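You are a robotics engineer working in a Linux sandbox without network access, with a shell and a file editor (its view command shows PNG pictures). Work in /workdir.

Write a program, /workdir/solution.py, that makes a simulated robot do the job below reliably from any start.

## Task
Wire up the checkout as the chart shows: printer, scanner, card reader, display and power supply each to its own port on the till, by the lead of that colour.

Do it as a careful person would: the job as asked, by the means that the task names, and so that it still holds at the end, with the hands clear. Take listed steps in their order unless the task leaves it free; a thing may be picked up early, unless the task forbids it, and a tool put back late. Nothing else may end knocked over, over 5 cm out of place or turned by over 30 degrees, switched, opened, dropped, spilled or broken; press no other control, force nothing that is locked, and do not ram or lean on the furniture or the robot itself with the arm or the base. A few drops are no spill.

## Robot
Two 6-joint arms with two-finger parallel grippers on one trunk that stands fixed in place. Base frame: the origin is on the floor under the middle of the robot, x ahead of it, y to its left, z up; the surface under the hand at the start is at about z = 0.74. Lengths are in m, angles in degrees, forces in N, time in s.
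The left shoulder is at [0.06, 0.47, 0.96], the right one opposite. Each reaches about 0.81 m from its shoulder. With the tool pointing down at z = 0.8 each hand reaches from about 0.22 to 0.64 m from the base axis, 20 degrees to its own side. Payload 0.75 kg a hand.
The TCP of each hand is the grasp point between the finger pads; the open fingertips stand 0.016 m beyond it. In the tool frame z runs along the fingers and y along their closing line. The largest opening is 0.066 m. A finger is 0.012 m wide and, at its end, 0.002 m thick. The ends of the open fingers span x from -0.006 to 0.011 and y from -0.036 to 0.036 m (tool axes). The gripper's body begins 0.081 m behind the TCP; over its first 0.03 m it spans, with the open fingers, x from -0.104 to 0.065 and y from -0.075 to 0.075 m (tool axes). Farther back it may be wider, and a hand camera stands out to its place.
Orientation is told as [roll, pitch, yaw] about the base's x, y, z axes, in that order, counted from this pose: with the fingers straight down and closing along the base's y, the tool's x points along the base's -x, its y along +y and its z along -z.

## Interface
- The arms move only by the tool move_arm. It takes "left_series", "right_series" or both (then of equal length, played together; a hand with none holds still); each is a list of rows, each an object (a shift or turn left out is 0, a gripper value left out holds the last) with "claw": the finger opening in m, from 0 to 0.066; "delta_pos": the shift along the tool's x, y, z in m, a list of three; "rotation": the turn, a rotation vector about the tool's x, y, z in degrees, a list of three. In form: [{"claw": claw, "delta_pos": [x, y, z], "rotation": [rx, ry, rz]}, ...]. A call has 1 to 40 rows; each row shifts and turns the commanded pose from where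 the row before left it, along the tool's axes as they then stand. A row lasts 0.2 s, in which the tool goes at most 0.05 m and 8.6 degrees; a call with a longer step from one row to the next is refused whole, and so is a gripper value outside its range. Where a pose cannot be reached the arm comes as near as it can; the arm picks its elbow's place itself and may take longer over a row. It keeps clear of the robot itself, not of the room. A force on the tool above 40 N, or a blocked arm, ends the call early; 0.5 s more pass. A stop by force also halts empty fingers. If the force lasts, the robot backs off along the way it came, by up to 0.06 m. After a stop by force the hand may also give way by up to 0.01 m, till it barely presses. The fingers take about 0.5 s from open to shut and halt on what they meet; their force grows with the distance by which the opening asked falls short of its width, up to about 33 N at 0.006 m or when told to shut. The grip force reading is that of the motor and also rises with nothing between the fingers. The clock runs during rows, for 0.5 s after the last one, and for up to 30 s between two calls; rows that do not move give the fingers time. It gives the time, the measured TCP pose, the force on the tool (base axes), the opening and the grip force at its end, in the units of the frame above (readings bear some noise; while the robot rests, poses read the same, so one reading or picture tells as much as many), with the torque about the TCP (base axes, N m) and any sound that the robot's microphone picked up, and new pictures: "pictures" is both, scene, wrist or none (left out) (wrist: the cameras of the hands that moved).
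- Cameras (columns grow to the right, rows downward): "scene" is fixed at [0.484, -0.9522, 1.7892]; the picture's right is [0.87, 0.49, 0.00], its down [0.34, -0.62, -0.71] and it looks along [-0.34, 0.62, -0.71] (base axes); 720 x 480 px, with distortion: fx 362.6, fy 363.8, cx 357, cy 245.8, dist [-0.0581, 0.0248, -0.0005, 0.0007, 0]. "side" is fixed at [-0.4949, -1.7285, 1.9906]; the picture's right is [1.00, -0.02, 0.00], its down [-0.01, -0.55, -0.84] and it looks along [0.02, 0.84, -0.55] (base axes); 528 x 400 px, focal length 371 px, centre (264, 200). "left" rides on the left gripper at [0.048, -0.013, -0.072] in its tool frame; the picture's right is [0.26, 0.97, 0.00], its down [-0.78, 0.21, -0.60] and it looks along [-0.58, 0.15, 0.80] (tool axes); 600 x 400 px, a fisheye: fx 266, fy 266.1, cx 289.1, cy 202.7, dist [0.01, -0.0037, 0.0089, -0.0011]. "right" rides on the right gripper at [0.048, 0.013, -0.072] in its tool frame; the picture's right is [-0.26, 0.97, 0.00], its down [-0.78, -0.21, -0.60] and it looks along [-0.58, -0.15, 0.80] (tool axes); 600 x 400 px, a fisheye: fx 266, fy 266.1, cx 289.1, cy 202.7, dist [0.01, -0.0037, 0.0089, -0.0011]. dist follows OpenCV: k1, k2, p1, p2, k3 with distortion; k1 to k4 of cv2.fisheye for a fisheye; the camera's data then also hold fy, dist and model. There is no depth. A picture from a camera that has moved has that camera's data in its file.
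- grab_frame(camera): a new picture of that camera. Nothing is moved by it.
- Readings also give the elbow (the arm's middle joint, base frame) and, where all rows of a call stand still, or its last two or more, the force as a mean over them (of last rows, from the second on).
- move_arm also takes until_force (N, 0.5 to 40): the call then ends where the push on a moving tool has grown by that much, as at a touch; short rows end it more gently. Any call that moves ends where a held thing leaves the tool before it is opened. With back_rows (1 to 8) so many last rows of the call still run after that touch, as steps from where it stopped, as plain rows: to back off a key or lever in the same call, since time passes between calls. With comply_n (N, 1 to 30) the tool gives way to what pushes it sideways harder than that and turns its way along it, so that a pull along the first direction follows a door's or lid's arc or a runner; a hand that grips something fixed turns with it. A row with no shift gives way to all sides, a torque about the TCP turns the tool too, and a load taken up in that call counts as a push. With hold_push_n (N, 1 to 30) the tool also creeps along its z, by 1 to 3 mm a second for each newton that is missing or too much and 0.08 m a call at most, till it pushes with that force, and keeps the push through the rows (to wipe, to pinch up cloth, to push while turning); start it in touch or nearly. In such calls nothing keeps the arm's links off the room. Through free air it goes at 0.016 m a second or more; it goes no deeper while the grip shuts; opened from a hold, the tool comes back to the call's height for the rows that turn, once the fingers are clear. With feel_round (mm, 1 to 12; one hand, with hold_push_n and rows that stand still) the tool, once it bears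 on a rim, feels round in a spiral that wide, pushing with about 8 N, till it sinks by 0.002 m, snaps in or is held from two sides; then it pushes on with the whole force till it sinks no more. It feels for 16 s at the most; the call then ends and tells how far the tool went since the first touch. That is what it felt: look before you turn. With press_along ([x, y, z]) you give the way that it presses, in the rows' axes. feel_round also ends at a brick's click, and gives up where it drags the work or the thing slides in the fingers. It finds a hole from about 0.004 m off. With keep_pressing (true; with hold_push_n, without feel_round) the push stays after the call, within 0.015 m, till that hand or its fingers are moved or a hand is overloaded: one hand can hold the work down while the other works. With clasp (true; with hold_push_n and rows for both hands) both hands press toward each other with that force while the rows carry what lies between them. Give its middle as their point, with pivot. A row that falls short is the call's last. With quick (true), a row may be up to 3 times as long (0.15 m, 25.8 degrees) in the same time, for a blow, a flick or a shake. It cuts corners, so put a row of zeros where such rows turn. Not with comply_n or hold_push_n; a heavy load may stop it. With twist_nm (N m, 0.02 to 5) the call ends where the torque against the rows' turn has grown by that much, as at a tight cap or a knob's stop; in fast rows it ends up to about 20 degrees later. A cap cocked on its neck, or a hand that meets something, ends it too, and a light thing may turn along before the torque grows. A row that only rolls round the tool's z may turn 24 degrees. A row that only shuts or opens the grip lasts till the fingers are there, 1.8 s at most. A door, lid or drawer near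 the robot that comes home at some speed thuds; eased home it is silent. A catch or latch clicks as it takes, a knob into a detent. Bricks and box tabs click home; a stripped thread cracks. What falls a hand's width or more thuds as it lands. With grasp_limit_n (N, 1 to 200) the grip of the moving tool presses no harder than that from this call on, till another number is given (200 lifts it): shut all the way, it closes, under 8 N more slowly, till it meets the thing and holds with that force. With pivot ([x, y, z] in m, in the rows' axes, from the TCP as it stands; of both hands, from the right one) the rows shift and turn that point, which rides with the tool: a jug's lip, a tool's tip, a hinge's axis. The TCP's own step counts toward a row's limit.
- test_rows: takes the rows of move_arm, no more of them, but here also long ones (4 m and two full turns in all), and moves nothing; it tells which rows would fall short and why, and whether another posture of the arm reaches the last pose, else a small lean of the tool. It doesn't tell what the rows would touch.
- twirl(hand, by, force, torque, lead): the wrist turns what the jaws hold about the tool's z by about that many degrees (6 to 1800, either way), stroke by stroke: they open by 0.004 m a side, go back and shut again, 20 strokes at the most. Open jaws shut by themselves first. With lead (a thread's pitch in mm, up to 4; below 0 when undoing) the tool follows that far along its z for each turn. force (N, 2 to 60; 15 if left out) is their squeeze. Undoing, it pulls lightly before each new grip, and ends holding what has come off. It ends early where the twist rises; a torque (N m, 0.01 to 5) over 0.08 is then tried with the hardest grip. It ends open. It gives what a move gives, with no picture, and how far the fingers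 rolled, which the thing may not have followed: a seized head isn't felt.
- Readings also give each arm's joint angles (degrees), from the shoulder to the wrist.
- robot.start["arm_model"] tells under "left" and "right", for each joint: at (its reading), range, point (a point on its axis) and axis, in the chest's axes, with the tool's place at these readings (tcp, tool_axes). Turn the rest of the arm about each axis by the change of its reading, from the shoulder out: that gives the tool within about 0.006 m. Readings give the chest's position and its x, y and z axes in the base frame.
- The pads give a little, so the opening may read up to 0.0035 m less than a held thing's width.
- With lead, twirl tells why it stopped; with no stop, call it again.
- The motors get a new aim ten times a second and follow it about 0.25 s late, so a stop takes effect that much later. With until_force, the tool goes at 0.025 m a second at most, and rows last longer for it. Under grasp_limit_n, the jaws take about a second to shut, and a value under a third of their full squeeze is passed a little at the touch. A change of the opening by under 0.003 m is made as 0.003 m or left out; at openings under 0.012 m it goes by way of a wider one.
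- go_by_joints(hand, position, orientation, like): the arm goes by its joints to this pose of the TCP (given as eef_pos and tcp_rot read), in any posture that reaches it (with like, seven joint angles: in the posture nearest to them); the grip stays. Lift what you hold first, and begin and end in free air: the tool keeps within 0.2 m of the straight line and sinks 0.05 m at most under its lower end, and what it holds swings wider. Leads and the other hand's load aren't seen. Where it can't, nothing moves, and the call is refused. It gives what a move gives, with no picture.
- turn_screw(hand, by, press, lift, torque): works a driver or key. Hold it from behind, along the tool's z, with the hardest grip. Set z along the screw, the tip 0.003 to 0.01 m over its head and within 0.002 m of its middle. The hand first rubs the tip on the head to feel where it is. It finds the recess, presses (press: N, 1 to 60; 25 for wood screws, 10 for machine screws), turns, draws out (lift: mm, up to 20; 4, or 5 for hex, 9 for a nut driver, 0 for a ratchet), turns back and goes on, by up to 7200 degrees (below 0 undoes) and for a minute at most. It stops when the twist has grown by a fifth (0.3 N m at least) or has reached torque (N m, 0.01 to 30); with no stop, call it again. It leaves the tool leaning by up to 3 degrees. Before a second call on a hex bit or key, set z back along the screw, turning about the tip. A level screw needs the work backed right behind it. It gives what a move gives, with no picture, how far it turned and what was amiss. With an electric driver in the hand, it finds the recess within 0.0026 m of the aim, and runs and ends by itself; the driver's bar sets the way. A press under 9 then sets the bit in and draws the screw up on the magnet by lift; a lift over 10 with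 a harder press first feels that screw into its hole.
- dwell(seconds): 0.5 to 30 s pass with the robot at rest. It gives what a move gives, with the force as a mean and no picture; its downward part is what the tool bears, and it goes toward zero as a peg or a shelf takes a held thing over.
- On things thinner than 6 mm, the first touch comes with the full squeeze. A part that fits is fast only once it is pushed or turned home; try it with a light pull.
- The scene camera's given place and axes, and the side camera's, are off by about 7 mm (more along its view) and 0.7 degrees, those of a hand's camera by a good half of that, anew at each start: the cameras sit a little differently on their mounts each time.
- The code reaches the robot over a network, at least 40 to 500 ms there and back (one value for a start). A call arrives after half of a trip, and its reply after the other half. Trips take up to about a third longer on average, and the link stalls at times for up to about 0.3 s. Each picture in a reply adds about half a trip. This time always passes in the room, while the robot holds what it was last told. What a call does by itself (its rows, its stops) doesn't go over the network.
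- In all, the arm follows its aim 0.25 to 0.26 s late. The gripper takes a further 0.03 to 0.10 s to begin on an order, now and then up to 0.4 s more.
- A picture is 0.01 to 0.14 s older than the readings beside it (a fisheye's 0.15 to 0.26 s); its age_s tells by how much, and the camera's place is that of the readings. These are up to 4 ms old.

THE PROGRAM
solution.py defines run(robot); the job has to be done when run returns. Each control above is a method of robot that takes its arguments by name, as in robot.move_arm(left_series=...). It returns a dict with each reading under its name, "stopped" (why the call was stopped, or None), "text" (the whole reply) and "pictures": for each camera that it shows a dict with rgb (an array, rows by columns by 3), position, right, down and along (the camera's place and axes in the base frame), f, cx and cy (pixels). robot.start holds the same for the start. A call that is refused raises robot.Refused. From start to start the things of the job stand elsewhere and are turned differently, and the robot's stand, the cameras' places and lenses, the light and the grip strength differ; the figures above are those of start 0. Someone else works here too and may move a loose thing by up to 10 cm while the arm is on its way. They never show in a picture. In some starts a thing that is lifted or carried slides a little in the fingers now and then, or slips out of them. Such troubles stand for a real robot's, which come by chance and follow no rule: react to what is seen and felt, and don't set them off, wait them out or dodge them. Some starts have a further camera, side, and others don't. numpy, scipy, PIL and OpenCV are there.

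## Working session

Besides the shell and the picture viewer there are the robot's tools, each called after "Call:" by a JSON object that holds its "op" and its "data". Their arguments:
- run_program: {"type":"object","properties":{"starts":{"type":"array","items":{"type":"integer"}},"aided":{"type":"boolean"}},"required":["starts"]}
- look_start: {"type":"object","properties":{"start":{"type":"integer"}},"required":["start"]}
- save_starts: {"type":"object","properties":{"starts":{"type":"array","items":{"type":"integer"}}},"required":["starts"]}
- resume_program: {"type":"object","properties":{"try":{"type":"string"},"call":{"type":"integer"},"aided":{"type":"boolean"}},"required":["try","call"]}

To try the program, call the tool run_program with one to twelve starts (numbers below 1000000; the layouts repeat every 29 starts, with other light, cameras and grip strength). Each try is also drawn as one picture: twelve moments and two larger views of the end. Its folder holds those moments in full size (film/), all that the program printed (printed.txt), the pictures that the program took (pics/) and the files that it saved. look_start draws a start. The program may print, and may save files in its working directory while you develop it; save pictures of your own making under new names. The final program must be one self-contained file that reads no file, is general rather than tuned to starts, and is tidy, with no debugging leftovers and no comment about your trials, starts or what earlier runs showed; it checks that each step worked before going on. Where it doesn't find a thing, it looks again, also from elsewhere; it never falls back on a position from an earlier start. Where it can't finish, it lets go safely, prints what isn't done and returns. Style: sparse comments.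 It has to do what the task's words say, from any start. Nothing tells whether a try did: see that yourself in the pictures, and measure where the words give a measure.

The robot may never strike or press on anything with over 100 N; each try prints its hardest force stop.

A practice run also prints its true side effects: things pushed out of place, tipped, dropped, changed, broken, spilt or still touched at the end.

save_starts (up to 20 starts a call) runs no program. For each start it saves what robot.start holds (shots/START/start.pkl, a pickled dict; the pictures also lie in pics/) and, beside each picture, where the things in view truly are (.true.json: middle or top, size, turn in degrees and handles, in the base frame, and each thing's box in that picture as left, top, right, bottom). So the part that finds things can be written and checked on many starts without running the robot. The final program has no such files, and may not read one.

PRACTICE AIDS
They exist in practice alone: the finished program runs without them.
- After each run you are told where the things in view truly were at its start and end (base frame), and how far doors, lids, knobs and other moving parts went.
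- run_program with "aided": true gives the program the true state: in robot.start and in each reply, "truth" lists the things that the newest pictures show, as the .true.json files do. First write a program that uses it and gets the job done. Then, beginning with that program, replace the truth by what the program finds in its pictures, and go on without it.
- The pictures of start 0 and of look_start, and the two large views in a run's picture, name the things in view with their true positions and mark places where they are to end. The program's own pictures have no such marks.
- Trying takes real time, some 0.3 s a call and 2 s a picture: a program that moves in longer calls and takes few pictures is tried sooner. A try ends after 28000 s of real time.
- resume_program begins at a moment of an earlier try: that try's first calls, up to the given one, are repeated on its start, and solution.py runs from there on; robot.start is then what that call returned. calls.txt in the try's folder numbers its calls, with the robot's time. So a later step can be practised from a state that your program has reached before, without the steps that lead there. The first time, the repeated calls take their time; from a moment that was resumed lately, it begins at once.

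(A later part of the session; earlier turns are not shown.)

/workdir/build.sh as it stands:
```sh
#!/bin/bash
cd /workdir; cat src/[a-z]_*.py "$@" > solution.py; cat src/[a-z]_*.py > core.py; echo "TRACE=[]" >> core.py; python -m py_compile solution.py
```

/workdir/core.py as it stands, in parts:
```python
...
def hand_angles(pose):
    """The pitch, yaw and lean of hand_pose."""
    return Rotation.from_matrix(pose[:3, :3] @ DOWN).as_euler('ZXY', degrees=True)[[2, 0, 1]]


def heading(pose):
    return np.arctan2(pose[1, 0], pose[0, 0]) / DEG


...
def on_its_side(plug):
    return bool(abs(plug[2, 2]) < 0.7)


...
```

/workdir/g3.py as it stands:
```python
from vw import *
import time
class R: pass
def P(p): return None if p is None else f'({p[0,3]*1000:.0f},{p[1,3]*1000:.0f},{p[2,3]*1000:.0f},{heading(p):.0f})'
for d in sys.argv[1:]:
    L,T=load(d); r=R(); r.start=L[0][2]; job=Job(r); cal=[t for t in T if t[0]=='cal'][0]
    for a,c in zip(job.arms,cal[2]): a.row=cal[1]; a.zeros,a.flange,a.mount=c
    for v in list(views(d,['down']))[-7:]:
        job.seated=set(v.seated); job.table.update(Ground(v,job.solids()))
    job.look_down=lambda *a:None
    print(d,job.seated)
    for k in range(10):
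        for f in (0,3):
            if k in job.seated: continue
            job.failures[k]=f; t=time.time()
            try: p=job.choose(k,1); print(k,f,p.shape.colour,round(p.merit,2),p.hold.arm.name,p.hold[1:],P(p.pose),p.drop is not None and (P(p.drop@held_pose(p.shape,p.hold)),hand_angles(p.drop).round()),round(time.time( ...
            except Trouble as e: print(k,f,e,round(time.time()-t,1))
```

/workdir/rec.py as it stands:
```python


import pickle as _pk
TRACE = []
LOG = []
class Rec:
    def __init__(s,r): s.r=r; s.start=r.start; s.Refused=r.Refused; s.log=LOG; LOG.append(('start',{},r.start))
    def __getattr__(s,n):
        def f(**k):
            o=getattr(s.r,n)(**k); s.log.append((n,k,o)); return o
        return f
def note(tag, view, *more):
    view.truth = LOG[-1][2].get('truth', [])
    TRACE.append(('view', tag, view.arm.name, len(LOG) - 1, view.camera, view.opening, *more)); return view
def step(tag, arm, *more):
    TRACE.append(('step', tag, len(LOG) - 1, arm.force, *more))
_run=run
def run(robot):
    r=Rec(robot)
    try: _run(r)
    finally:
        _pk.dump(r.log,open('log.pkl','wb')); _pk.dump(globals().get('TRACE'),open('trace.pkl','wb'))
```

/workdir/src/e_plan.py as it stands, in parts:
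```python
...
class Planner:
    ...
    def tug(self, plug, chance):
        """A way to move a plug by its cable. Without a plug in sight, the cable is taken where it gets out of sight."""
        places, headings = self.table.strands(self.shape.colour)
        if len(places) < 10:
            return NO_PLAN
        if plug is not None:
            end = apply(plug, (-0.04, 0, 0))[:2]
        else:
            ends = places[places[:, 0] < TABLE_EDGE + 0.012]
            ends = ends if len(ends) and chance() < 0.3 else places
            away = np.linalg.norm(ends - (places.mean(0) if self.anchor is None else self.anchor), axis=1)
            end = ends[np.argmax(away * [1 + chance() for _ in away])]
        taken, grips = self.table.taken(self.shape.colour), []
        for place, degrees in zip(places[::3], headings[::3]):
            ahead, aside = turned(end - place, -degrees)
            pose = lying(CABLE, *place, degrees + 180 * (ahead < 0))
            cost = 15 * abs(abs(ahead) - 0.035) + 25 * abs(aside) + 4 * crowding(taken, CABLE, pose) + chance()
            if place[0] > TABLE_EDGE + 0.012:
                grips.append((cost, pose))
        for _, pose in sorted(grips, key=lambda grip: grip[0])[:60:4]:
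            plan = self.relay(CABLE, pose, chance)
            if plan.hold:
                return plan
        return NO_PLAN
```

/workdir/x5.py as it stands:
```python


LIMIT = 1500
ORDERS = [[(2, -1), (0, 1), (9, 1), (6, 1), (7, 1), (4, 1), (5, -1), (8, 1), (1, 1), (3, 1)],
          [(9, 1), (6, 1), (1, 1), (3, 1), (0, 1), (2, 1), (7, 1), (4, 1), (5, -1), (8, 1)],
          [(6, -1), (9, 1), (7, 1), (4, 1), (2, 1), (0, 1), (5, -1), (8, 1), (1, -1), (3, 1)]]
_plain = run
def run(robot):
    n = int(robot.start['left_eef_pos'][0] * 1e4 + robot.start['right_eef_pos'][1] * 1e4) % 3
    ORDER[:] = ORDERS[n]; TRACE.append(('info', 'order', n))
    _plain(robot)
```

```bash
cd /workdir && sed -i 's/ahead, aside = turned(end - place, -degrees)$/ahead, aside = turned(end - place, -degrees)[0]/' src/e_plan.py && ./build.sh x5.py rec.py && python g3.py runs/013_start29 runs/013_start41
```

```text
runs/013_start29 {9, 3, 7}
0 0 grey -0.18 right (-25, 0, 0) (-40,-278,5,-62) ('(-100,-90,5,-30)', array([-25., -30.,   0.])) 0.5
0 3 cable 1.2 right (-12, 0, 0) (-104,-249,2,-28) ('(-180,-60,2,-30)', array([-12., -30.,   0.])) 0.7
1 0 red 0.35 left (-25, 20, 0) (-210,148,5,123) False 0.0
1 3 cable 1.28 left (-12, 0, 180) (-167,91,2,137) ('(-100,180,2,90)', array([-12., -90.,   0.])) 0.1
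2 0 grey -0.14 right (-25, 0, 0) (-40,-278,5,-62) ('(-100,-90,5,-30)', array([-25., -30.,   0.])) 0.4
2 3 cable 1.37 right (-12, 0, 0) (-59,-239,2,-62) ('(-200,0,2,-30)', array([-12., -30.,   0.])) 0.6
4 0 blue 0.41 left (-15, -10, 0) (-183,-59,6,66) False 0.0
4 3 cable 1.24 right (-12, 0, 0) (-211,-125,2,71) ('(-160,-60,2,90)', array([-12.,  90.,   0.])) 0.2
5 0 yellow -0.26 left (-30, 0, 0) (-52,-62,5,-43) False 0.0
5 3 cable 1.5 left (-12, 0, 0) (-98,-8,2,-71) ('(-200,-60,2,-30)', array([-12., -30.,   0.])) 0.3
6 0 black 0.0 right (-25, 0, 0) (-95,-43,6,125) False 0.0
6 3 cable 1.44 left (-12, 0, 0) (-95,-50,2,-52) ('(-180,-90,2,0)', array([-12.,  -0.,   0.])) 0.2
8 0 yellow -0.44 right (-20, 10, 0) (-52,-62,5,-43) False 0.0
8 3 cable 1.38 left (-12, 0, 0) (-101,-5,2,-73) ('(-200,-30,2,-30)', array([-12., -30.,   0.])) 0.3
runs/013_start41 {3, 7}
0 0 grey -0.37 right (-25, 0, 180) (-31,-439,5,-81) ('(-100,-60,5,-60)', array([-25., 120.,   0.])) 1.2
0 3 cable 0.85 right (-12, 0, 0) (-74,-362,2,-94) ('(-160,30,2,-60)', array([-12., -60.,   0.])) 1.4
1 0 red 0.83 left (-15, 0, 0) (-108,304,5,99) False 0.0
1 3 cable 1.4 left (-12, 0, 0) (-94,228,2,103) ('(-160,120,2,60)', array([-12.,  60.,   0.])) 0.2
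2 0 grey -0.29 right (-25, 0, 180) (-31,-439,5,-81) ('(-100,-120,5,-60)', array([-25., 120.,   0.])) 0.4
2 3 cable 1.18 right (-12, 0, 0) (-41,-362,2,-80) ('(-100,-30,2,-90)', array([-12., -90.,   0.])) 0.6
4 0 blue 0.84 right (-25, 0, 0) (-173,-145,6,106) False 0.0
4 3 cable 1.48 right (-12, 0, 0) (-152,-218,2,105) ('(-100,-60,2,90)', array([-12.,  90.,   0.])) 0.1
5 0 yellow 0.05 right (-25, 0, 0) (-60,-75,11,3) ('(-101,-61,18,-60)', array([-25., -60.,  60.])) 0.2
5 3 cable 1.25 right (0, 0, 0) (-77,-74,2,-177) ('(-120,0,2,90)', array([ 0., 90.,  0.])) 0.6
6 0 black 0.73 right (-25, -10, 0) (-134,-393,6,-13) False 0.0
6 3 cable 1.51 left (-12, 0, 0) (-151,-42,2,-73) ('(-200,60,2,0)', array([-12.,  -0.,   0.])) 0.2
8 0 yellow -0.01 right (-25, 0, 0) (-60,-75,11,3) ('(-101,-61,18,-60)', array([-25., -60.,  60.])) 0.3
8 3 cable 0.98 right (0, 0, 0) (-64,-74,2,175) ('(-160,30,2,60)', array([ 0., 60.,  0.])) 0.8
9 0 black 0.27 right (-15, -10, 0) (-134,-393,6,-13) False 0.0
9 3 cable 0.51 right (0, 0, 0) (-154,-384,2,169) ('(-100,-210,2,90)', array([ 0., 90.,  0.])) 0.4
```

Call:
{"op": "run_program", "data": {"starts": [43,44,45,46,47,48,49,50,51,52,53,54], "aided": true}}

```text
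start 43: the program ran to its end; ended at 1557 s after 1002 calls; force stops 3, the hardest at 55 N; side effects: none; picture: runs/014_start43/film.png
truly, at the start (base frame, m): grey lead middle [0.31, -0.154, 0.746]; grey plug middle [0.281, -0.291, 0.745], turned 169.0 degrees; grey plug middle [0.33, -0.285, 0.746], turned 173.0 degrees; red lead middle [0.441, 0.336, 0.742]; red plug middle [0.425, 0.472, 0.745], turned -3.0 degrees; red plug middle [0.465, 0.471, 0.745], turned -4.0 degrees; blue lead middle [0.312, -0.176, 0.743]; blue plug middle [0.248, -0.06, 0.746], turned 12.0 degrees; blue plug middle [0.291, -0.034, 0.746], turned 11.0 degrees; yellow lead middle [0.339, 0.2, 0.742]; yellow plug middle [0.268, 0.082, 0.745], turned 154.0 degrees; yellow plug middle [0.306, 0.069, 0.745], turned 153.0 degrees; black lead middle [0.37, -0.041, 0.744]; black plug middle [0.402, 0.09, 0.746], turned -21.0 degrees; black plug middle [0.441, 0.078, 0.746], turned -20.0 degrees
truly, at the end (base frame, m): grey lead middle [0.408, -0.001, 0.762]; grey plug middle [0.479, 0.129, 0.78], turned -86.0 degrees; grey plug middle [0.261, -0.08, 0.745], turned 89.0 degrees; red lead middle [0.438, 0.128, 0.757]; red plug middle [0.479, 0.234, 0.78], turned -89.0 degrees; red plug middle [0.479, 0.085, 0.78], turned -90.0 degrees; blue lead middle [0.367, -0.052, 0.754]; blue plug middle [0.481, -0.145, 0.78], turned -91.0 degrees; blue plug middle [0.481, 0.039, 0.78], turned -88.0 degrees; yellow lead middle [0.34, 0.001, 0.754]; yellow plug middle [0.479, -0.005, 0.779], turned -90.0 degrees; yellow plug middle [0.396, -0.106, 0.767], turned -156.0 degrees; black lead middle [0.346, -0.046, 0.757]; black plug middle [0.455, -0.026, 0.749], turned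 -108.0 degrees; black plug middle [0.48, -0.05, 0.779], turned -90.0 degrees
seated 7

start 44: the program ran to its end; ended at 1549 s after 898 calls; force stops 1, the hardest at 40 N; side effects: blue lead a on the floor; picture: runs/014_start44/film.png
truly, at the start (base frame, m): grey lead middle [0.459, -0.137, 0.744]; grey plug middle [0.408, -0.256, 0.745], turned 152.0 degrees; grey plug middle [0.443, -0.275, 0.745], turned 152.0 degrees; red lead middle [0.438, 0.262, 0.742]; red plug middle [0.422, 0.398, 0.745], turned -2.0 degrees; red plug middle [0.462, 0.397, 0.745], turned -2.0 degrees; blue lead middle [0.25, -0.036, 0.743]; blue plug middle [0.248, 0.102, 0.746], turned -7.0 degrees; blue plug middle [0.288, 0.097, 0.746], turned -7.0 degrees; yellow lead middle [0.307, 0.337, 0.742]; yellow plug middle [0.307, 0.2, 0.745], turned -171.0 degrees; yellow plug middle [0.347, 0.206, 0.745], turned -171.0 degrees; black lead middle [0.423, -0.052, 0.743]; black plug middle [0.413, 0.084, 0.746], turned -4.0 degrees; black plug middle [0.453, 0.081, 0.746], turned -4.0 degrees
truly, at the end (base frame, m): grey lead middle [0.349, 0.005, 0.755]; grey plug middle [0.362, -0.046, 0.75], turned 36.0 degrees; grey plug middle [0.479, 0.129, 0.78], turned -89.0 degrees; red lead middle [0.437, 0.123, 0.757]; red plug middle [0.479, 0.235, 0.78], turned -89.0 degrees; red plug middle [0.479, 0.085, 0.78], turned -90.0 degrees; blue lead middle [0.302, 0.088, 0.012]; blue plug middle [0.18, 0.125, 0.052], turned 86.0 degrees; yellow lead middle [0.374, -0.148, 0.751]; yellow plug middle [0.479, -0.006, 0.78], turned -90.0 degrees; yellow plug middle [0.37, -0.236, 0.748], turned -128.0 degrees; black lead middle [0.371, 0.013, 0.748]; black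 plug middle [0.368, -0.116, 0.747], turned 168.0 degrees; black plug middle [0.479, -0.05, 0.779], turned -91.0 degrees
seated 5

start 45: the program ran to its end; ended at 1563 s after 930 calls; force stops 0; side effects: grey lead is still touched; picture: runs/014_start45/film.png
truly, at the start (base frame, m): grey lead middle [0.415, -0.33, 0.742]; grey plug middle [0.391, -0.465, 0.745], turned 179.0 degrees; grey plug middle [0.431, -0.466, 0.745], turned 179.0 degrees; red lead middle [0.281, 0.152, 0.742]; red plug middle [0.334, 0.277, 0.745], turned -31.0 degrees; red plug middle [0.369, 0.257, 0.745], turned -31.0 degrees; blue lead middle [0.329, -0.274, 0.743]; blue plug middle [0.247, -0.162, 0.746], turned 28.0 degrees; blue plug middle [0.283, -0.143, 0.746], turned 28.0 degrees; yellow lead middle [0.357, 0.13, 0.745]; yellow plug middle [0.261, 0.034, 0.745], turned 152.0 degrees; yellow plug middle [0.296, 0.016, 0.745], turned 152.0 degrees; black lead middle [0.39, -0.039, 0.743]; black plug middle [0.343, 0.09, 0.746], turned 12.0 degrees; black plug middle [0.382, 0.098, 0.746], turned 12.0 degrees; wiring chart middle [0.71, -0.066, 0.873], turned -93.0 degrees
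truly, at the end (base frame, m): grey lead middle [0.238, 0.268, 0.762]; grey plug middle [0.346, 0.223, 0.75], turned -74.0 degrees; grey plug middle [0.273, 0.312, 0.745], turned -92.0 degrees; red lead middle [0.317, 0.103, 0.76]; red plug middle [0.429, 0.035, 0.78], turned -90.0 degrees; red plug middle [0.429, 0.185, 0.78], turned -90.0 degrees; blue lead middle [0.333, -0.098, 0.76]; blue plug middle [0.431, -0.195, 0.78], turned -91.0 degrees; blue plug middle [0.43, -0.01, 0.78], turned -90.0 degrees; yellow lead middle [0.363, -0.125, 0.756]; yellow plug middle [0.429, -0.055, 0.78], turned 89.0 degrees; yellow plug middle [0.296, -0.214, 0.746], turned -31.0 degrees; black lead middle [0.392, -0.123, 0.767]; black plug middle [0.429, -0.1, 0.78], turned -78.0 degrees; black plug middle [0.303, -0.103, 0.746], turned 115.0 degrees
seated 6

start 46: the program ran to its end; ended at 1551 s after 971 calls; force stops 2, the hardest at 40 N; side effects: none; picture: runs/014_start46/film.png
truly, at the start (base frame, m): grey lead middle [0.442, -0.139, 0.743]; grey plug middle [0.449, -0.275, 0.745], turned -169.0 degrees; grey plug middle [0.488, -0.267, 0.745], turned -168.0 degrees; red lead middle [0.504, 0.427, 0.742]; red plug middle [0.441, 0.541, 0.745], turned 34.0 degrees; red plug middle [0.474, 0.563, 0.745], turned 34.0 degrees; blue lead middle [0.396, -0.056, 0.743]; blue plug middle [0.354, 0.076, 0.746], turned 10.0 degrees; blue plug middle [0.393, 0.083, 0.746], turned 9.0 degrees; yellow lead middle [0.429, 0.368, 0.742]; yellow plug middle [0.369, 0.245, 0.745], turned 162.0 degrees; yellow plug middle [0.407, 0.233, 0.745], turned 162.0 degrees; black lead middle [0.504, 0.107, 0.742]; black plug middle [0.463, 0.235, 0.746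], turned 14.0 degrees; black plug middle [0.502, 0.245, 0.746], turned 14.0 degrees
truly, at the end (base frame, m): grey lead middle [0.404, 0.024, 0.769]; grey plug middle [0.439, 0.129, 0.757], turned -28.0 degrees; grey plug middle [0.401, 0.111, 0.75], turned -51.0 degrees; red lead middle [0.485, 0.238, 0.758]; red plug middle [0.529, 0.335, 0.78], turned -89.0 degrees; red plug middle [0.53, 0.185, 0.78], turned -90.0 degrees; blue lead middle [0.433, 0.036, 0.768]; blue plug middle [0.531, 0.139, 0.78], turned -88.0 degrees; blue plug middle [0.516, 0.033, 0.75], turned -94.0 degrees; yellow lead middle [0.418, 0.006, 0.763]; yellow plug middle [0.528, 0.093, 0.78], turned -85.0 degrees; yellow plug middle [0.52, -0.059, 0.746], turned -76.0 degrees; black lead middle [0.401, -0.01, 0.762]; black plug middle [0.529, 0.05, 0.78], turned -90.0 degrees; black plug middle [0.368, 0.004, 0.749], turned 78.0 degrees
seated 6

start 47: the program ran to its end; ended at 1557 s after 1057 calls; force stops 0; side effects: none; picture: runs/014_start47/film.png
truly, at the start (base frame, m): grey lead middle [0.368, -0.115, 0.742]; grey plug middle [0.404, -0.247, 0.745], turned -156.0 degrees; grey plug middle [0.441, -0.231, 0.745], turned -156.0 degrees; red lead middle [0.372, 0.271, 0.742]; red plug middle [0.348, 0.408, 0.745], turned -6.0 degrees; red plug middle [0.388, 0.403, 0.745], turned -6.0 degrees; blue lead middle [0.344, -0.227, 0.743]; blue plug middle [0.284, -0.103, 0.746], turned 18.0 degrees; blue plug middle [0.322, -0.091, 0.746], turned 18.0 degrees; yellow lead middle [0.265, 0.337, 0.742]; yellow plug middle [0.299, 0.205, 0.745], turned -157.0 degrees; yellow plug middle [0.336, 0.221, 0.745], turned -157.0 degrees; black lead middle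 [0.411, -0.064, 0.742]; black plug middle [0.392, 0.073, 0.746], turned -22.0 degrees; black plug middle [0.43, 0.058, 0.746], turned -22.0 degrees
truly, at the end (base frame, m): grey lead middle [0.349, 0.362, 0.75]; grey plug middle [0.427, 0.397, 0.75], turned -175.0 degrees; grey plug middle [0.374, 0.39, 0.757], turned -91.0 degrees; red lead middle [0.367, 0.164, 0.761]; red plug middle [0.479, 0.085, 0.78], turned -91.0 degrees; red plug middle [0.479, 0.235, 0.78], turned -90.0 degrees; blue lead middle [0.339, -0.046, 0.75]; blue plug middle [0.376, -0.061, 0.75], turned -132.0 degrees; blue plug middle [0.481, 0.04, 0.779], turned -90.0 degrees; yellow lead middle [0.303, 0.056, 0.75]; yellow plug middle [0.479, -0.005, 0.78], turned -90.0 degrees; yellow plug middle [0.337, 0.217, 0.745], turned -57.0 degrees; black lead middle [0.375, -0.078, 0.755]; black plug middle [0.307, -0.117, 0.749], turned -106.0 degrees
seated 5

start 48: the program ran to its end; ended at 1570 s after 892 calls; force stops 1, the hardest at 43 N; side effects: none; picture: runs/014_start48/film.png
truly, at the start (base frame, m): grey lead middle [0.387, -0.216, 0.743]; grey plug middle [0.366, -0.354, 0.745], turned -168.0 degrees; grey plug middle [0.405, -0.346, 0.745], turned -168.0 degrees; red lead middle [0.408, 0.245, 0.742]; red plug middle [0.419, 0.383, 0.745], turned -18.0 degrees; red plug middle [0.457, 0.37, 0.745], turned -18.0 degrees; blue lead middle [0.283, -0.26, 0.743]; blue plug middle [0.325, -0.128, 0.746], turned -26.0 degrees; blue plug middle [0.361, -0.145, 0.746], turned -26.0 degrees; yellow lead middle [0.296, 0.268, 0.742]; yellow plug middle [0.316, 0.133, 0.745], turned -163.0 degrees; yellow plug middle [0.354, 0.145, 0.745], turned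 -163.0 degrees; black lead middle [0.416, -0.022, 0.743]; black plug middle [0.418, 0.115, 0.746], turned -9.0 degrees; black plug middle [0.458, 0.108, 0.746], turned -9.0 degrees
truly, at the end (base frame, m): grey lead middle [0.421, 0.081, 0.761]; grey plug middle [0.338, -0.026, 0.748], turned -148.0 degrees; grey plug middle [0.479, 0.13, 0.78], turned -91.0 degrees; red lead middle [0.437, 0.102, 0.758]; red plug middle [0.479, 0.085, 0.779], turned -91.0 degrees; red plug middle [0.479, 0.234, 0.78], turned -88.0 degrees; blue lead middle [0.351, 0.067, 0.753]; blue plug middle [0.481, 0.04, 0.78], turned -90.0 degrees; blue plug middle [0.375, -0.056, 0.75], turned 171.0 degrees; yellow lead middle [0.363, -0.112, 0.76]; yellow plug middle [0.479, -0.25, 0.78], turned -90.0 degrees; yellow plug middle [0.479, -0.005, 0.78], turned -90.0 degrees; black lead middle [0.449, -0.085, 0.754]; black plug middle [0.479, -0.05, 0.78], turned -117.0 degrees; black plug middle [0.315, -0.066, 0.746], turned -64.0 degrees
seated 7

start 49: the program ran to its end; ended at 1570 s after 1010 calls; force stops 1, the hardest at 40 N; side effects: none; picture: runs/014_start49/film.png
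truly, at the start (base frame, m): grey lead middle [0.261, -0.196, 0.742]; grey plug middle [0.304, -0.326, 0.745], turned -153.0 degrees; grey plug middle [0.339, -0.308, 0.745], turned -153.0 degrees; red lead middle [0.451, 0.305, 0.742]; red plug middle [0.391, 0.423, 0.745], turned 26.0 degrees; red plug middle [0.427, 0.441, 0.745], turned 26.0 degrees; blue lead middle [0.34, -0.179, 0.743]; blue plug middle [0.315, -0.043, 0.746], turned 2.0 degrees; blue plug middle [0.355, -0.041, 0.746], turned 2.0 degrees; yellow lead middle [0.261, 0.259, 0.742]; yellow plug middle [0.253, 0.122, 0.745], turned -175.0 degrees; yellow plug middle [0.293, 0.126, 0.745], turned -175.0 degrees; black lead middle [0.45, -0.065, 0.742]; black plug middle [0.387, 0.053, 0.746], turned 26.0 degrees; black plug middle [0.423, 0.071, 0.746], turned 26.0 degrees
truly, at the end (base frame, m): grey lead middle [0.419, 0.176, 0.775]; grey plug middle [0.453, -0.05, 0.756], turned -158.0 degrees; grey plug middle [0.479, 0.384, 0.78], turned -86.0 degrees; red lead middle [0.439, 0.102, 0.759]; red plug middle [0.479, 0.085, 0.78], turned -91.0 degrees; red plug middle [0.479, 0.234, 0.78], turned -86.0 degrees; blue lead middle [0.356, -0.052, 0.754]; blue plug middle [0.481, 0.039, 0.78], turned -90.0 degrees; blue plug middle [0.481, -0.145, 0.78], turned -91.0 degrees; yellow lead middle [0.372, -0.089, 0.756]; yellow plug middle [0.479, -0.006, 0.779], turned -89.0 degrees; yellow plug middle [0.395, -0.182, 0.751], turned 165.0 degrees; black lead middle [0.404, 0.026, 0.759]; black plug middle [0.362, -0.059, 0.748], turned -78.0 degrees; black plug middle [0.48, -0.05, 0.78], turned -106.0 degrees
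seated 7

start 50: the program ran to its end; ended at 1601 s after 838 calls; force stops 2, the hardest at 44 N; side effects: none; picture: runs/014_start50/film.png
truly, at the start (base frame, m): grey lead middle [0.338, -0.185, 0.746]; grey plug middle [0.293, -0.312, 0.745], turned 169.0 degrees; grey plug middle [0.332, -0.32, 0.745], turned 169.0 degrees; red lead middle [0.393, 0.316, 0.742]; red plug middle [0.404, 0.452, 0.745], turned -13.0 degrees; red plug middle [0.443, 0.443, 0.745], turned -13.0 degrees; blue lead middle [0.353, -0.205, 0.743]; blue plug middle [0.311, -0.074, 0.746], turned 10.0 degrees; blue plug middle [0.35, -0.067, 0.746], turned 10.0 degrees; yellow lead middle [0.33, 0.328, 0.742]; yellow plug middle [0.304, 0.194, 0.745], turned 178.0 degrees; yellow plug middle [0.344, 0.192, 0.745], turned 178.0 degrees; black lead middle [0.432, -0.027, 0.743]; black plug middle [0.424, 0.109, 0.746], turned -5.0 degrees; black plug middle [0.464, 0.105, 0.746], turned -5.0 degrees
truly, at the end (base frame, m): grey lead middle [0.361, 0.071, 0.761]; grey plug middle [0.478, 0.128, 0.779], turned -86.0 degrees; grey plug middle [0.324, 0.1, 0.745], turned -13.0 degrees; red lead middle [0.436, 0.126, 0.758]; red plug middle [0.479, 0.234, 0.78], turned -89.0 degrees; red plug middle [0.479, 0.085, 0.78], turned -90.0 degrees; blue lead middle [0.353, -0.053, 0.758]; blue plug middle [0.481, 0.04, 0.78], turned -89.0 degrees; blue plug middle [0.481, -0.145, 0.78], turned -92.0 degrees; yellow lead middle [0.32, -0.031, 0.753]; yellow plug middle [0.479, -0.006, 0.78], turned -88.0 degrees; yellow plug middle [0.399, -0.036, 0.749], turned -93.0 degrees; black lead middle [0.411, -0.181, 0.752]; black plug middle [0.479, -0.05, 0.78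], turned -89.0 degrees; black plug middle [0.364, -0.354, 0.749], turned -74.0 degrees
seated 7

start 51: the program ran to its end; ended at 1559 s after 938 calls; force stops 2, the hardest at 46 N; side effects: none; picture: runs/014_start51/film.png
truly, at the start (base frame, m): grey lead middle [0.378, -0.147, 0.742]; grey plug middle [0.392, -0.283, 0.745], turned -166.0 degrees; grey plug middle [0.431, -0.273, 0.745], turned -166.0 degrees; red lead middle [0.438, 0.191, 0.745]; red plug middle [0.425, 0.328, 0.745], turned -7.0 degrees; red plug middle [0.465, 0.323, 0.745], turned -7.0 degrees; blue lead middle [0.449, -0.15, 0.743]; blue plug middle [0.417, -0.015, 0.746], turned 5.0 degrees; blue plug middle [0.457, -0.011, 0.746], turned 5.0 degrees; yellow lead middle [0.358, 0.225, 0.742]; yellow plug middle [0.295, 0.103, 0.745], turned 161.0 degrees; yellow plug middle [0.333, 0.091, 0.745], turned 161.0 degrees; black lead middle [0.452, 0.015, 0.744]; black plug middle [0.394, 0.133, 0.746], turned 27.0 degrees; black plug middle [0.43, 0.151, 0.746], turned 27.0 degrees; wiring chart middle [0.753, -0.058, 0.873], turned -89.0 degrees
truly, at the end (base frame, m): grey lead middle [0.382, 0.257, 0.758]; grey plug middle [0.479, 0.385, 0.78], turned -89.0 degrees; grey plug middle [0.479, 0.13, 0.779], turned -91.0 degrees; red lead middle [0.407, 0.138, 0.761]; red plug middle [0.478, 0.084, 0.779], turned -86.0 degrees; red plug middle [0.479, 0.235, 0.779], turned -89.0 degrees; blue lead middle [0.399, -0.141, 0.769]; blue plug middle [0.331, -0.277, 0.75], turned -83.0 degrees; yellow lead middle [0.348, -0.082, 0.752]; yellow plug middle [0.479, -0.005, 0.78], turned -90.0 degrees; yellow plug middle [0.35, -0.187, 0.747], turned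 -172.0 degrees; black lead middle [0.387, -0.071, 0.751]; black plug middle [0.479, -0.051, 0.78], turned -73.0 degrees; black plug middle [0.351, 0.065, 0.746], turned -176.0 degrees
seated 7

start 52: the program ran to its end; ended at 1560 s after 739 calls; force stops 0; side effects: none; picture: runs/014_start52/film.png
truly, at the start (base frame, m): grey lead middle [0.421, -0.278, 0.742]; grey plug middle [0.437, -0.413, 0.745], turned -165.0 degrees; grey plug middle [0.476, -0.403, 0.745], turned -165.0 degrees; red lead middle [0.428, 0.183, 0.742]; red plug middle [0.407, 0.298, 0.745], turned 26.0 degrees; red plug middle [0.443, 0.315, 0.745], turned 26.0 degrees; blue lead middle [0.308, -0.227, 0.743]; blue plug middle [0.328, -0.09, 0.746], turned -16.0 degrees; blue plug middle [0.366, -0.101, 0.746], turned -16.0 degrees; yellow lead middle [0.293, 0.29, 0.742]; yellow plug middle [0.265, 0.157, 0.745], turned 177.0 degrees; yellow plug middle [0.305, 0.154, 0.745], turned 177.0 degrees; black lead middle [0.435, -0.056, 0.742]; black plug middle [0.407, 0.077, 0.746], turned 3.0 degrees; black plug middle [0.447, 0.08, 0.746], turned 3.0 degrees
truly, at the end (base frame, m): grey lead middle [0.364, 0.093, 0.746]; grey plug middle [0.367, 0.118, 0.75], turned -110.0 degrees; grey plug middle [0.343, 0.002, 0.745], turned -128.0 degrees; red lead middle [0.44, 0.185, 0.742]; red plug middle [0.405, 0.299, 0.745], turned 31.0 degrees; red plug middle [0.443, 0.317, 0.745], turned 33.0 degrees; blue lead middle [0.264, -0.191, 0.744]; blue plug middle [0.385, -0.138, 0.76], turned -81.0 degrees; blue plug middle [0.389, -0.136, 0.746], turned -56.0 degrees; yellow lead middle [0.293, 0.29, 0.742]; yellow plug middle [0.265, 0.157, 0.745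], turned 177.0 degrees; yellow plug middle [0.305, 0.154, 0.745], turned 177.0 degrees; black lead middle [0.335, -0.092, 0.76]; black plug middle [0.479, -0.051, 0.78], turned 93.0 degrees; black plug middle [0.348, 0.051, 0.747], turned 142.0 degrees
seated 1

start 53: the program ran to its end; ended at 1590 s after 933 calls; force stops 1, the hardest at 42 N; side effects: none; picture: runs/014_start53/film.png
truly, at the start (base frame, m): grey lead middle [0.25, -0.098, 0.742]; grey plug middle [0.279, -0.231, 0.745], turned -159.0 degrees; grey plug middle [0.317, -0.217, 0.745], turned -158.0 degrees; red lead middle [0.547, 0.59, 0.744]; red plug middle [0.439, 0.595, 0.745], turned 16.0 degrees; red plug middle [0.478, 0.606, 0.745], turned 16.0 degrees; blue lead middle [0.302, -0.03, 0.743]; blue plug middle [0.277, 0.107, 0.746], turned 2.0 degrees; blue plug middle [0.317, 0.108, 0.746], turned 2.0 degrees; yellow lead middle [0.317, 0.301, 0.742]; yellow plug middle [0.222, 0.202, 0.745], turned 145.0 degrees; yellow plug middle [0.255, 0.179, 0.745], turned 145.0 degrees; black lead middle [0.402, 0.126, 0.743]; black plug middle [0.383, 0.261, 0.746], turned -1.0 degrees; black plug middle [0.423, 0.261, 0.746], turned -1.0 degrees
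truly, at the end (base frame, m): grey lead middle [0.408, 0.371, 0.769]; grey plug middle [0.429, 0.485, 0.78], turned 90.0 degrees; grey plug middle [0.429, 0.231, 0.78], turned -94.0 degrees; red lead middle [0.359, 0.369, 0.749]; red plug middle [0.373, 0.454, 0.745], turned -104.0 degrees; red plug middle [0.429, 0.335, 0.78], turned -90.0 degrees; blue lead middle [0.283, 0.008, 0.753]; blue plug middle [0.431, -0.044, 0.78], turned -92.0 degrees; blue plug middle [0.322, 0.139, 0.75], turned -76.0 degrees; yellow lead middle [0.231, 0.062, 0.712]; yellow plug middle [0.429, 0.093, 0.78], turned -86.0 degrees; black lead middle [0.305, -0.016, 0.757]; black plug middle [0.429, 0.05, 0.779], turned 91.0 degrees
seated 6

start 54: the program ran to its end; ended at 1555 s after 872 calls; force stops 0; side effects: none; picture: runs/014_start54/film.png
truly, at the start (base frame, m): grey lead middle [0.386, -0.129, 0.742]; grey plug middle [0.395, -0.265, 0.745], turned -168.0 degrees; grey plug middle [0.434, -0.257, 0.745], turned -168.0 degrees; red lead middle [0.455, 0.297, 0.742]; red plug middle [0.428, 0.431, 0.745], turned 3.0 degrees; red plug middle [0.468, 0.433, 0.745], turned 3.0 degrees; blue lead middle [0.335, -0.163, 0.743]; blue plug middle [0.299, -0.029, 0.746], turned 7.0 degrees; blue plug middle [0.339, -0.024, 0.746], turned 7.0 degrees; yellow lead middle [0.325, 0.281, 0.742]; yellow plug middle [0.32, 0.144, 0.745], turned -173.0 degrees; yellow plug middle [0.36, 0.149, 0.745], turned -173.0 degrees; black lead middle [0.455, -0.036, 0.742]; black plug middle [0.412, 0.089, 0.746], turned 17.0 degrees; black plug middle [0.45, 0.101, 0.746], turned 17.0 degrees
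truly, at the end (base frame, m): grey lead middle [0.442, 0.239, 0.76]; grey plug middle [0.407, 0.128, 0.753], turned -55.0 degrees; grey plug middle [0.479, 0.384, 0.78], turned -89.0 degrees; red lead middle [0.453, 0.297, 0.742]; red plug middle [0.428, 0.431, 0.745], turned 2.0 degrees; red plug middle [0.468, 0.433, 0.745], turned 3.0 degrees; blue lead middle [0.408, 0.141, 0.764]; blue plug middle [0.276, 0.102, 0.747], turned 109.0 degrees; blue plug middle [0.481, 0.04, 0.78], turned -91.0 degrees; yellow lead middle [0.281, -0.209, 0.748]; yellow plug middle [0.395, -0.273, 0.748], turned 54.0 degrees; yellow plug middle [0.386, -0.133, 0.747], turned 149.0 degrees; black lead middle [0.337, -0.126, 0.75]; black plug middle [0.385, -0.242, 0.746], turned -84.0 degrees; black plug middle [0.479, -0.05, 0.779], turned 89.0 degrees
seated 4
```

```bash
cd /workdir
cat > tr.py <<'E'
from core import *
import pickle,sys,re,os
np.set_printoptions(precision=1,suppress=True,linewidth=250)
def load(d): return pickle.load(open(d+'/log.pkl','rb')), pickle.load(open(d+'/trace.pkl','rb'))
def P(p): return f'({p[0,3]*1000:.0f},{p[1,3]*1000:.0f},{heading(p):.0f}{"S" if on_its_side(p) else ""})'
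def short(s):
    for k,v in (('does not lie','moved'),('between the fingers','noshow'),('do not hold','grip'),('in the fingers','inhand'),('not go in','NOTIN'),('halfway','HALF'),('in reach','noreach'),('blocked','blocked'),('force on the tool','force'),('left the','slipped'),('leaves','slipped')):
        if k in s: return ('r:' if s.startswith('recover') else '')+(v if 'shifted' not in s else 'shifted')
    return s[:90]
if __name__=='__main__':
  show=sys.argv[1]
  for d in sys.argv[2:]:
    d,*rng=d.split(':'); a,b=map(int,rng) if rng else (0,99999)
    T=pickle.load(open(d+'/trace.pkl','rb')); line=''; i=0; print('\n=====',d,[t for t in T if t[0]=='cal'][0][1][:3,3]*1000,[t[2] for t in T if t[:2]==('info','order')],end=' ')
    for t in T:
        if t[0]=='view': i=t[3]
        if t[0]=='step': i=t[2]
        if not a<=i<=b: continue
        w=''
        if t[0]=='plan':
            kind='' if t[7] is None else 'tug' if t[6]=='cable' else 'rel'
            w=(f'\n#{t[8]} {kind}{t[1]} {t[3][0]}{t[2]} {t[4]:.1f} {P(t[5])}'+(f'->{t[7][:2,3]*1000}{hand_angles(t[7])[1]:.0f}' if kind else '') if 'v' in show else f'| #{t[8]} {kind}{t[1]}{"S" if on_its_side(t[5]) else ""}')
        if t[0]=='view' and t[1]=='close' and 'c' in show: w=f'c{t[8]:.2f}'
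        if t[0]=='grasp' and 'g' in show: w=f'g{t[1][:3]}{"C" if t[2] else ""}'
        if t[0]=='opening' and ('o' in show or abs(t[1]-t[2]+.001)>.0009): w=f'o{(t[1]-t[2])*1000:.1f}'
        if t[0]=='align' and 'h' in show: w=f'A{t[1][:3]}{t[2]}/{t[3]}'
        if t[0]=='view' and t[1]=='hand' and 'h' in show: w=f'H{t[8]}/{t[9]}'
        if t[0]=='view' and t[1]=='stuck': w='x'+(f'#{i}' if 'v' in show else '')
        if t[0]=='trouble': w=short(t[2])
        if t[0]=='seated': w='OK'
        if t[0]=='info' and t[1]!='order': w=short(str(t[1:]))
        if t[0]=='step' and t[1] in show:
            e=t[4]; w=f'{t[1]}{e[0]:.1f},{e[1]:.1f},{e[2]:.1f}'+(f'({t[5][0]:.0f},{t[5][1]:.0f},{t[5][2]:.0f}|{np.linalg.norm(t[3]):.0f})'+('!' if 'snap' in t[7] else '') if t[1]=='p' else '')
        if w: print(w,end=' ')
E
python tr.py - runs/014_start4[3-8]
```

```text
===== runs/014_start43 [490.1  43.9 737.4] [0] | #54 rel2 | #72 2 o0.8 o0.8 o0.8 force x o-17.1 grip | #134 2 o0.3 o0.3 o0.3 OK | #179 rel0 | #195 rel0 | #211 0 o-17.1 grip | #227 0 force x o-17.1 grip | #298 rel0 o-8.2 grip | #315 tug0 o-2.0 o-2.0 | #327 rel9 | #343 9 shifted | #373 9 shifted | #397 9 shifted | #421 tug9 o7.9 grip r:slipped | #437 9 shifted | #459 6 OK | #497 7 shifted | #521 7 shifted | #543 7 OK | #582 4 OK | #630 5 OK | #667 rel8 | #681 rel8 | #697 8 shifted | #718 8 shifted | #738 8 shifted | #758 tug8 o-2.6 o-2.6 | #771 1 OK | #809 3 o-17.2 grip | #823 3 o-17.2 grip | #837 3 o-17.2 grip | #851 tug3 o-4.4 grip | #863 3 force x o-17.2 grip | #919 3 OK | #962 tug0 o-4.4 grip | #980 0 moved 
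===== runs/014_start44 [494.3  43.4 737.8] [1] | #53 9 shifted | #79 9 shifted | #104 9 shifted | #139 tug9 o-1.9 o-1.9 | #156 tug9 o-2.4 o-2.4 | #172 tug9 | #188 6 OK | #226 1 x OK | #288 3 OK | #341 rel0 | #363 rel0S moved | #372 rel0 | #390 0 o-8.1 grip | #408 0 force x o-17.1 grip | #474 tug0 o-1.9 o-2.2 | #504 2 moved | #527 2 OK | #565 7 o0.7 o0.7 shifted | #589 7 o-15.0 grip | #608 7 o-15.0 grip | #626 tug7 o-4.4 grip | #642 7 o-15.0 grip | #660 7 o-15.0 grip | #678 4 o-15.0 grip | #696 4 o-15.0 grip | #714 4 o-15.0 grip | #732 tug4 o-2.7 o-2.7 | #749 tug4 o-1.9 o-1.9 noreach | #784 5 OK | #830 rel8 | #844 8 shifted | #865 8 shifted 
===== runs/014_start45 [442.3  -3.1 738.2] [1] | #74 9 shifted | #104 9 shifted | #126 9 shifted | #161 tug9 o-2.2 o-2.2 | #178 tug9 o-4.4 grip | #192 9 shifted | #214 6 x OK | #288 1 OK | #324 3 OK | #363 rel0 | #381 0 o0.9 o0.9 o0.9 x o0.5 x o-17.1 grip | #476 rel0 o0.2 o0.2 | #507 rel0S moved | #537 0 x o-17.1 grip | #592 tug0 o0.6 o0.6 | #616 2 moved | #631 rel2S | #653 2 noshow | #679 2 o-8.1 grip | #702 tug2 o-4.4 grip | #731 2 moved | #740 7 shifted | #762 7 OK | #816 4 x OK | #880 5 OK 
===== runs/014_start46 [538.1 139.3 736.5] [2] | #51 6 OK | #88 rel9 | #102 9 shifted | #127 9 o3.5 grip | #141 9 o3.5 grip | #155 tug9 o-4.4 grip | #167 9 shifted | #188 7 shifted | #212 7 shifted | #236 7 shifted | #260 tug7 o-1.9 o-1.9 | #279 tug7 | #298 tug7 o-4.4 grip | #316 4 x x OK | #412 rel2 | #432 rel2 | #450 2 force OK | #517 rel0S moved | #526 0 o-8.3 grip | #546 0 o-8.3 grip | #562 tug0 | #580 tug0 o-4.4 grip | #592 0 o0.7 o0.7 o0.7 shifted | #627 5 OK | #668 rel8 | #682 8 shifted | #703 8 shifted | #723 8 shifted | #743 tug8 o-2.1 o-2.1 | #759 tug8 | #772 1 force x OK | #832 3 OK | #885 tug9 o-2.3 o-2.3 | #915 tug9 o-4.4 grip | #945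 tug9 
===== runs/014_start47 [492.4  43.1 738.5] [1] | #53 9 shifted | #79 9 shifted | #102 9 shifted | #124 tug9 o-4.4 grip | #140 9 shifted | #162 9 o3.5 grip | #176 6 OK | #217 1 OK | #272 3 OK | #310 rel0 | #326 rel0 | #340 0 o0.7 o0.7 shifted | #369 0 o0.7 o0.7 o0.7 shifted | #406 rel0S moved | #429 tug0 o8.3 grip | #457 rel2S moved | #480 rel2S moved | #503 rel2S moved | #530 tug2 o7.8 grip r:slipped | #559 rel2S moved | #582 rel2S moved | #595 7 x x x x x x NOTIN | #775 7 shifted | #797 7 shifted | #819 tug7 | #850 tug7 o-4.4 grip | #865 7 shifted | #887 4 x OK | #963 5 x OK 
===== runs/014_start48 [487.   41.5 737.3] [1] | #55 rel9 | #71 9 shifted | #98 9 shifted | #120 9 shifted r:force | #145 tug9 o8.9 grip r:slipped | #160 9 shifted | #182 6 OK | #228 1 OK | #268 3 OK | #314 rel0 o-17.1 grip | #328 rel0 o-17.1 grip | #342 rel0 | #364 rel0 | #380 0 moved | #390 tug0 o-4.4 grip | #404 2 moved | #413 2 moved | #422 2 moved | #431 tug2 o-4.4 grip | #447 2 x OK | #525 7 shifted | #547 7 shifted | #569 7 shifted | #591 tug7 o-1.9 o-2.2 | #609 tug7 o-1.9 o-1.9 | #625 tug7 | #641 4 x x shifted | #736 4 OK | #776 5 OK | #827 rel8 | #841 8 OK 
```

```bash
cd /workdir && python tr.py - runs/014_start49 runs/014_start5*
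```

```text
===== runs/014_start49 [488.9  36.2 737.6] [1] | #55 9 shifted | #82 9 shifted | #119 9 shifted | #157 tug9 o-4.4 grip | #187 9 shifted | #210 9 shifted | #232 6 force x x x x OK | #362 1 x OK | #420 3 OK | #472 rel0 | #488 0 OK | #540 2 o-17.1 grip | #555 2 o-17.1 grip | #569 2 o-17.1 grip | #583 tug2 o-4.4 grip | #596 2 o-17.1 grip | #611 2 o-17.1 grip | #625 7 shifted | #648 7 OK | #685 4 OK | #740 5 x OK | #819 8 shifted | #840 8 shifted | #860 8 shifted | #880 tug8 o-2.4 o-2.4 | #896 tug8 o-2.4 o-2.4 | #910 tug8 o-3.6 grip | #926 9 o4.0 grip | #957 tug9 o-4.4 grip | #989 9 moved 
===== runs/014_start50 [492.4  41.2 737.7] [2] | #55 6 OK | #95 9 shifted | #118 9 force | #130 9 shifted | #150 tug9 o-4.4 grip | #162 9 shifted | #182 9 shifted | #202 7 shifted | #224 7 OK | #261 4 x OK | #326 rel2 | #357 rel2 | #389 2 x OK | #465 tug0 o-2.1 o-2.1 | #480 0 shifted | #501 0 o0.7 o0.7 o0.7 force x o-17.1 grip | #557 0 moved | #570 tug0 o-2.7 o-2.7 | #584 tug0 | #596 5 OK | #644 8 o-21.4 grip | #660 rel8 | #674 8 shifted | #695 8 shifted | #715 tug8 o-2.3 o-2.3 | #731 tug8 o-2.7 o-2.7 | #744 1 OK | #785 3 OK 
===== runs/014_start51 [490.1  40.  736.6] [1] | #55 rel9 | #69 9 shifted | #95 9 shifted | #118 9 shifted | #140 tug9 | #157 tug9 slipped | #170 6 OK | #208 1 OK | #248 3 OK | #285 rel0 | #303 rel0 | #319 0 OK | #361 2 x x o-17.1 grip | #478 2 moved | #503 tug2 o-3.4 o-3.4 | #518 2 force x o-17.1 grip | #567 tug2 o-3.8 grip | #598 2 force x OK | #658 7 shifted | #682 7 shifted | #704 7 OK | #742 4 o-3.2 grip | #758 4 o-2.8 grip | #774 4 o-2.8 grip | #790 tug4 | #806 tug4 o-2.2 o-2.2 | #820 tug4 o-4.4 grip | #833 5 OK | #884 8 shifted | #905 8 o0.7 o0.7 o0.7 inhand 
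===== runs/014_start52 [491.6  32.4 736.3] [0] | #56 rel2 | #78 2 o0.9 o0.9 o0.7 x o-17.1 grip | #147 2 o-8.1 grip | #164 2 x o-8.3 grip | #236 tug2 o-2.0 o-2.0 | #255 tug2 o-4.4 grip | #271 0 o-8.3 grip | #287 0 o-8.3 grip | #303 0 o-8.3 grip | #319 tug0 o-4.4 grip | #333 0 o-8.3 grip | #349 0 o-8.3 grip | #370 9 moved | #397 9 moved | #412 9 o-11.6 grip | #446 tug9 o-2.2 o-2.4 | #464 tug9 | #479 tug9 o-2.4 o-2.4 | #495 6 OK | #541 7 o0.4 o0.6 o0.2 shifted | #563 7 shifted | #598 7 moved | #621 tug7 o-4.4 grip | #649 7 moved | #672 7 moved | #695 4 moved | #718 4 moved 
===== runs/014_start53 [444.3 137.1 738.8] [0] | #56 rel2 | #72 2 OK | #130 0 OK | #184 rel9 moved | #207 rel9 moved | #230 rel9 moved | #253 tug9 o-2.2 o-2.4 | #268 tug9 o-4.4 grip | #284 9 o-11.6 grip | #304 6 o-11.6 grip | #322 6 o-11.6 grip | #340 6 o-11.6 grip | #358 tug6 o-4.4 grip | #376 6 x OK | #437 7 shifted | #460 7 OK | #499 4 noshow | #510 4 noshow | #521 4 noshow | #532 tug4 o-4.4 grip | #544 4 o2.0 grip | #560 4 inhand | #581 5 o-21.4 grip | #597 5 OK | #652 tug8 o-3.4 o-3.4 | #681 tug8 o-4.4 grip | #711 tug8 o-4.4 grip | #741 tug8 o-4.4 grip | #769 tug8 o-3.9 grip | #797 tug8 o-2.2 o-2.2 | #809 rel1 o-17.2 grip | #823 rel1 | #839 1 o1.0 grip | #853 1 o1.0 grip | #867 tug1 force | #876 1 OK 
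===== runs/014_start54 [487.   42.2 737.5] [0] | #56 rel2 | #72 2 x OK | #146 rel0 | #162 0 OK | #221 rel9 o-11.6 grip | #254 tug9 o-4.4 grip | #286 tug9 o-4.4 grip | #320 tug9 | #357 tug9 o-4.4 grip | #391 9 shifted | #425 6 OK | #472 rel7 o-5.4 grip | #509 rel7 o3.4 grip | #545 7 moved | #574 tug7 o-2.6 o-2.6 | #589 tug7 o-4.4 grip | #605 7 shifted | #634 rel4 | #651 4 OK | #705 rel5S moved | #730 5 o-21.4 grip | #762 5 moved | #772 tug5 | #786 tug5 o-2.0 o-2.0 | #801 tug5 o-2.4 o-2.6 | #819 8 shifted | #841 rel8S blocked 
```

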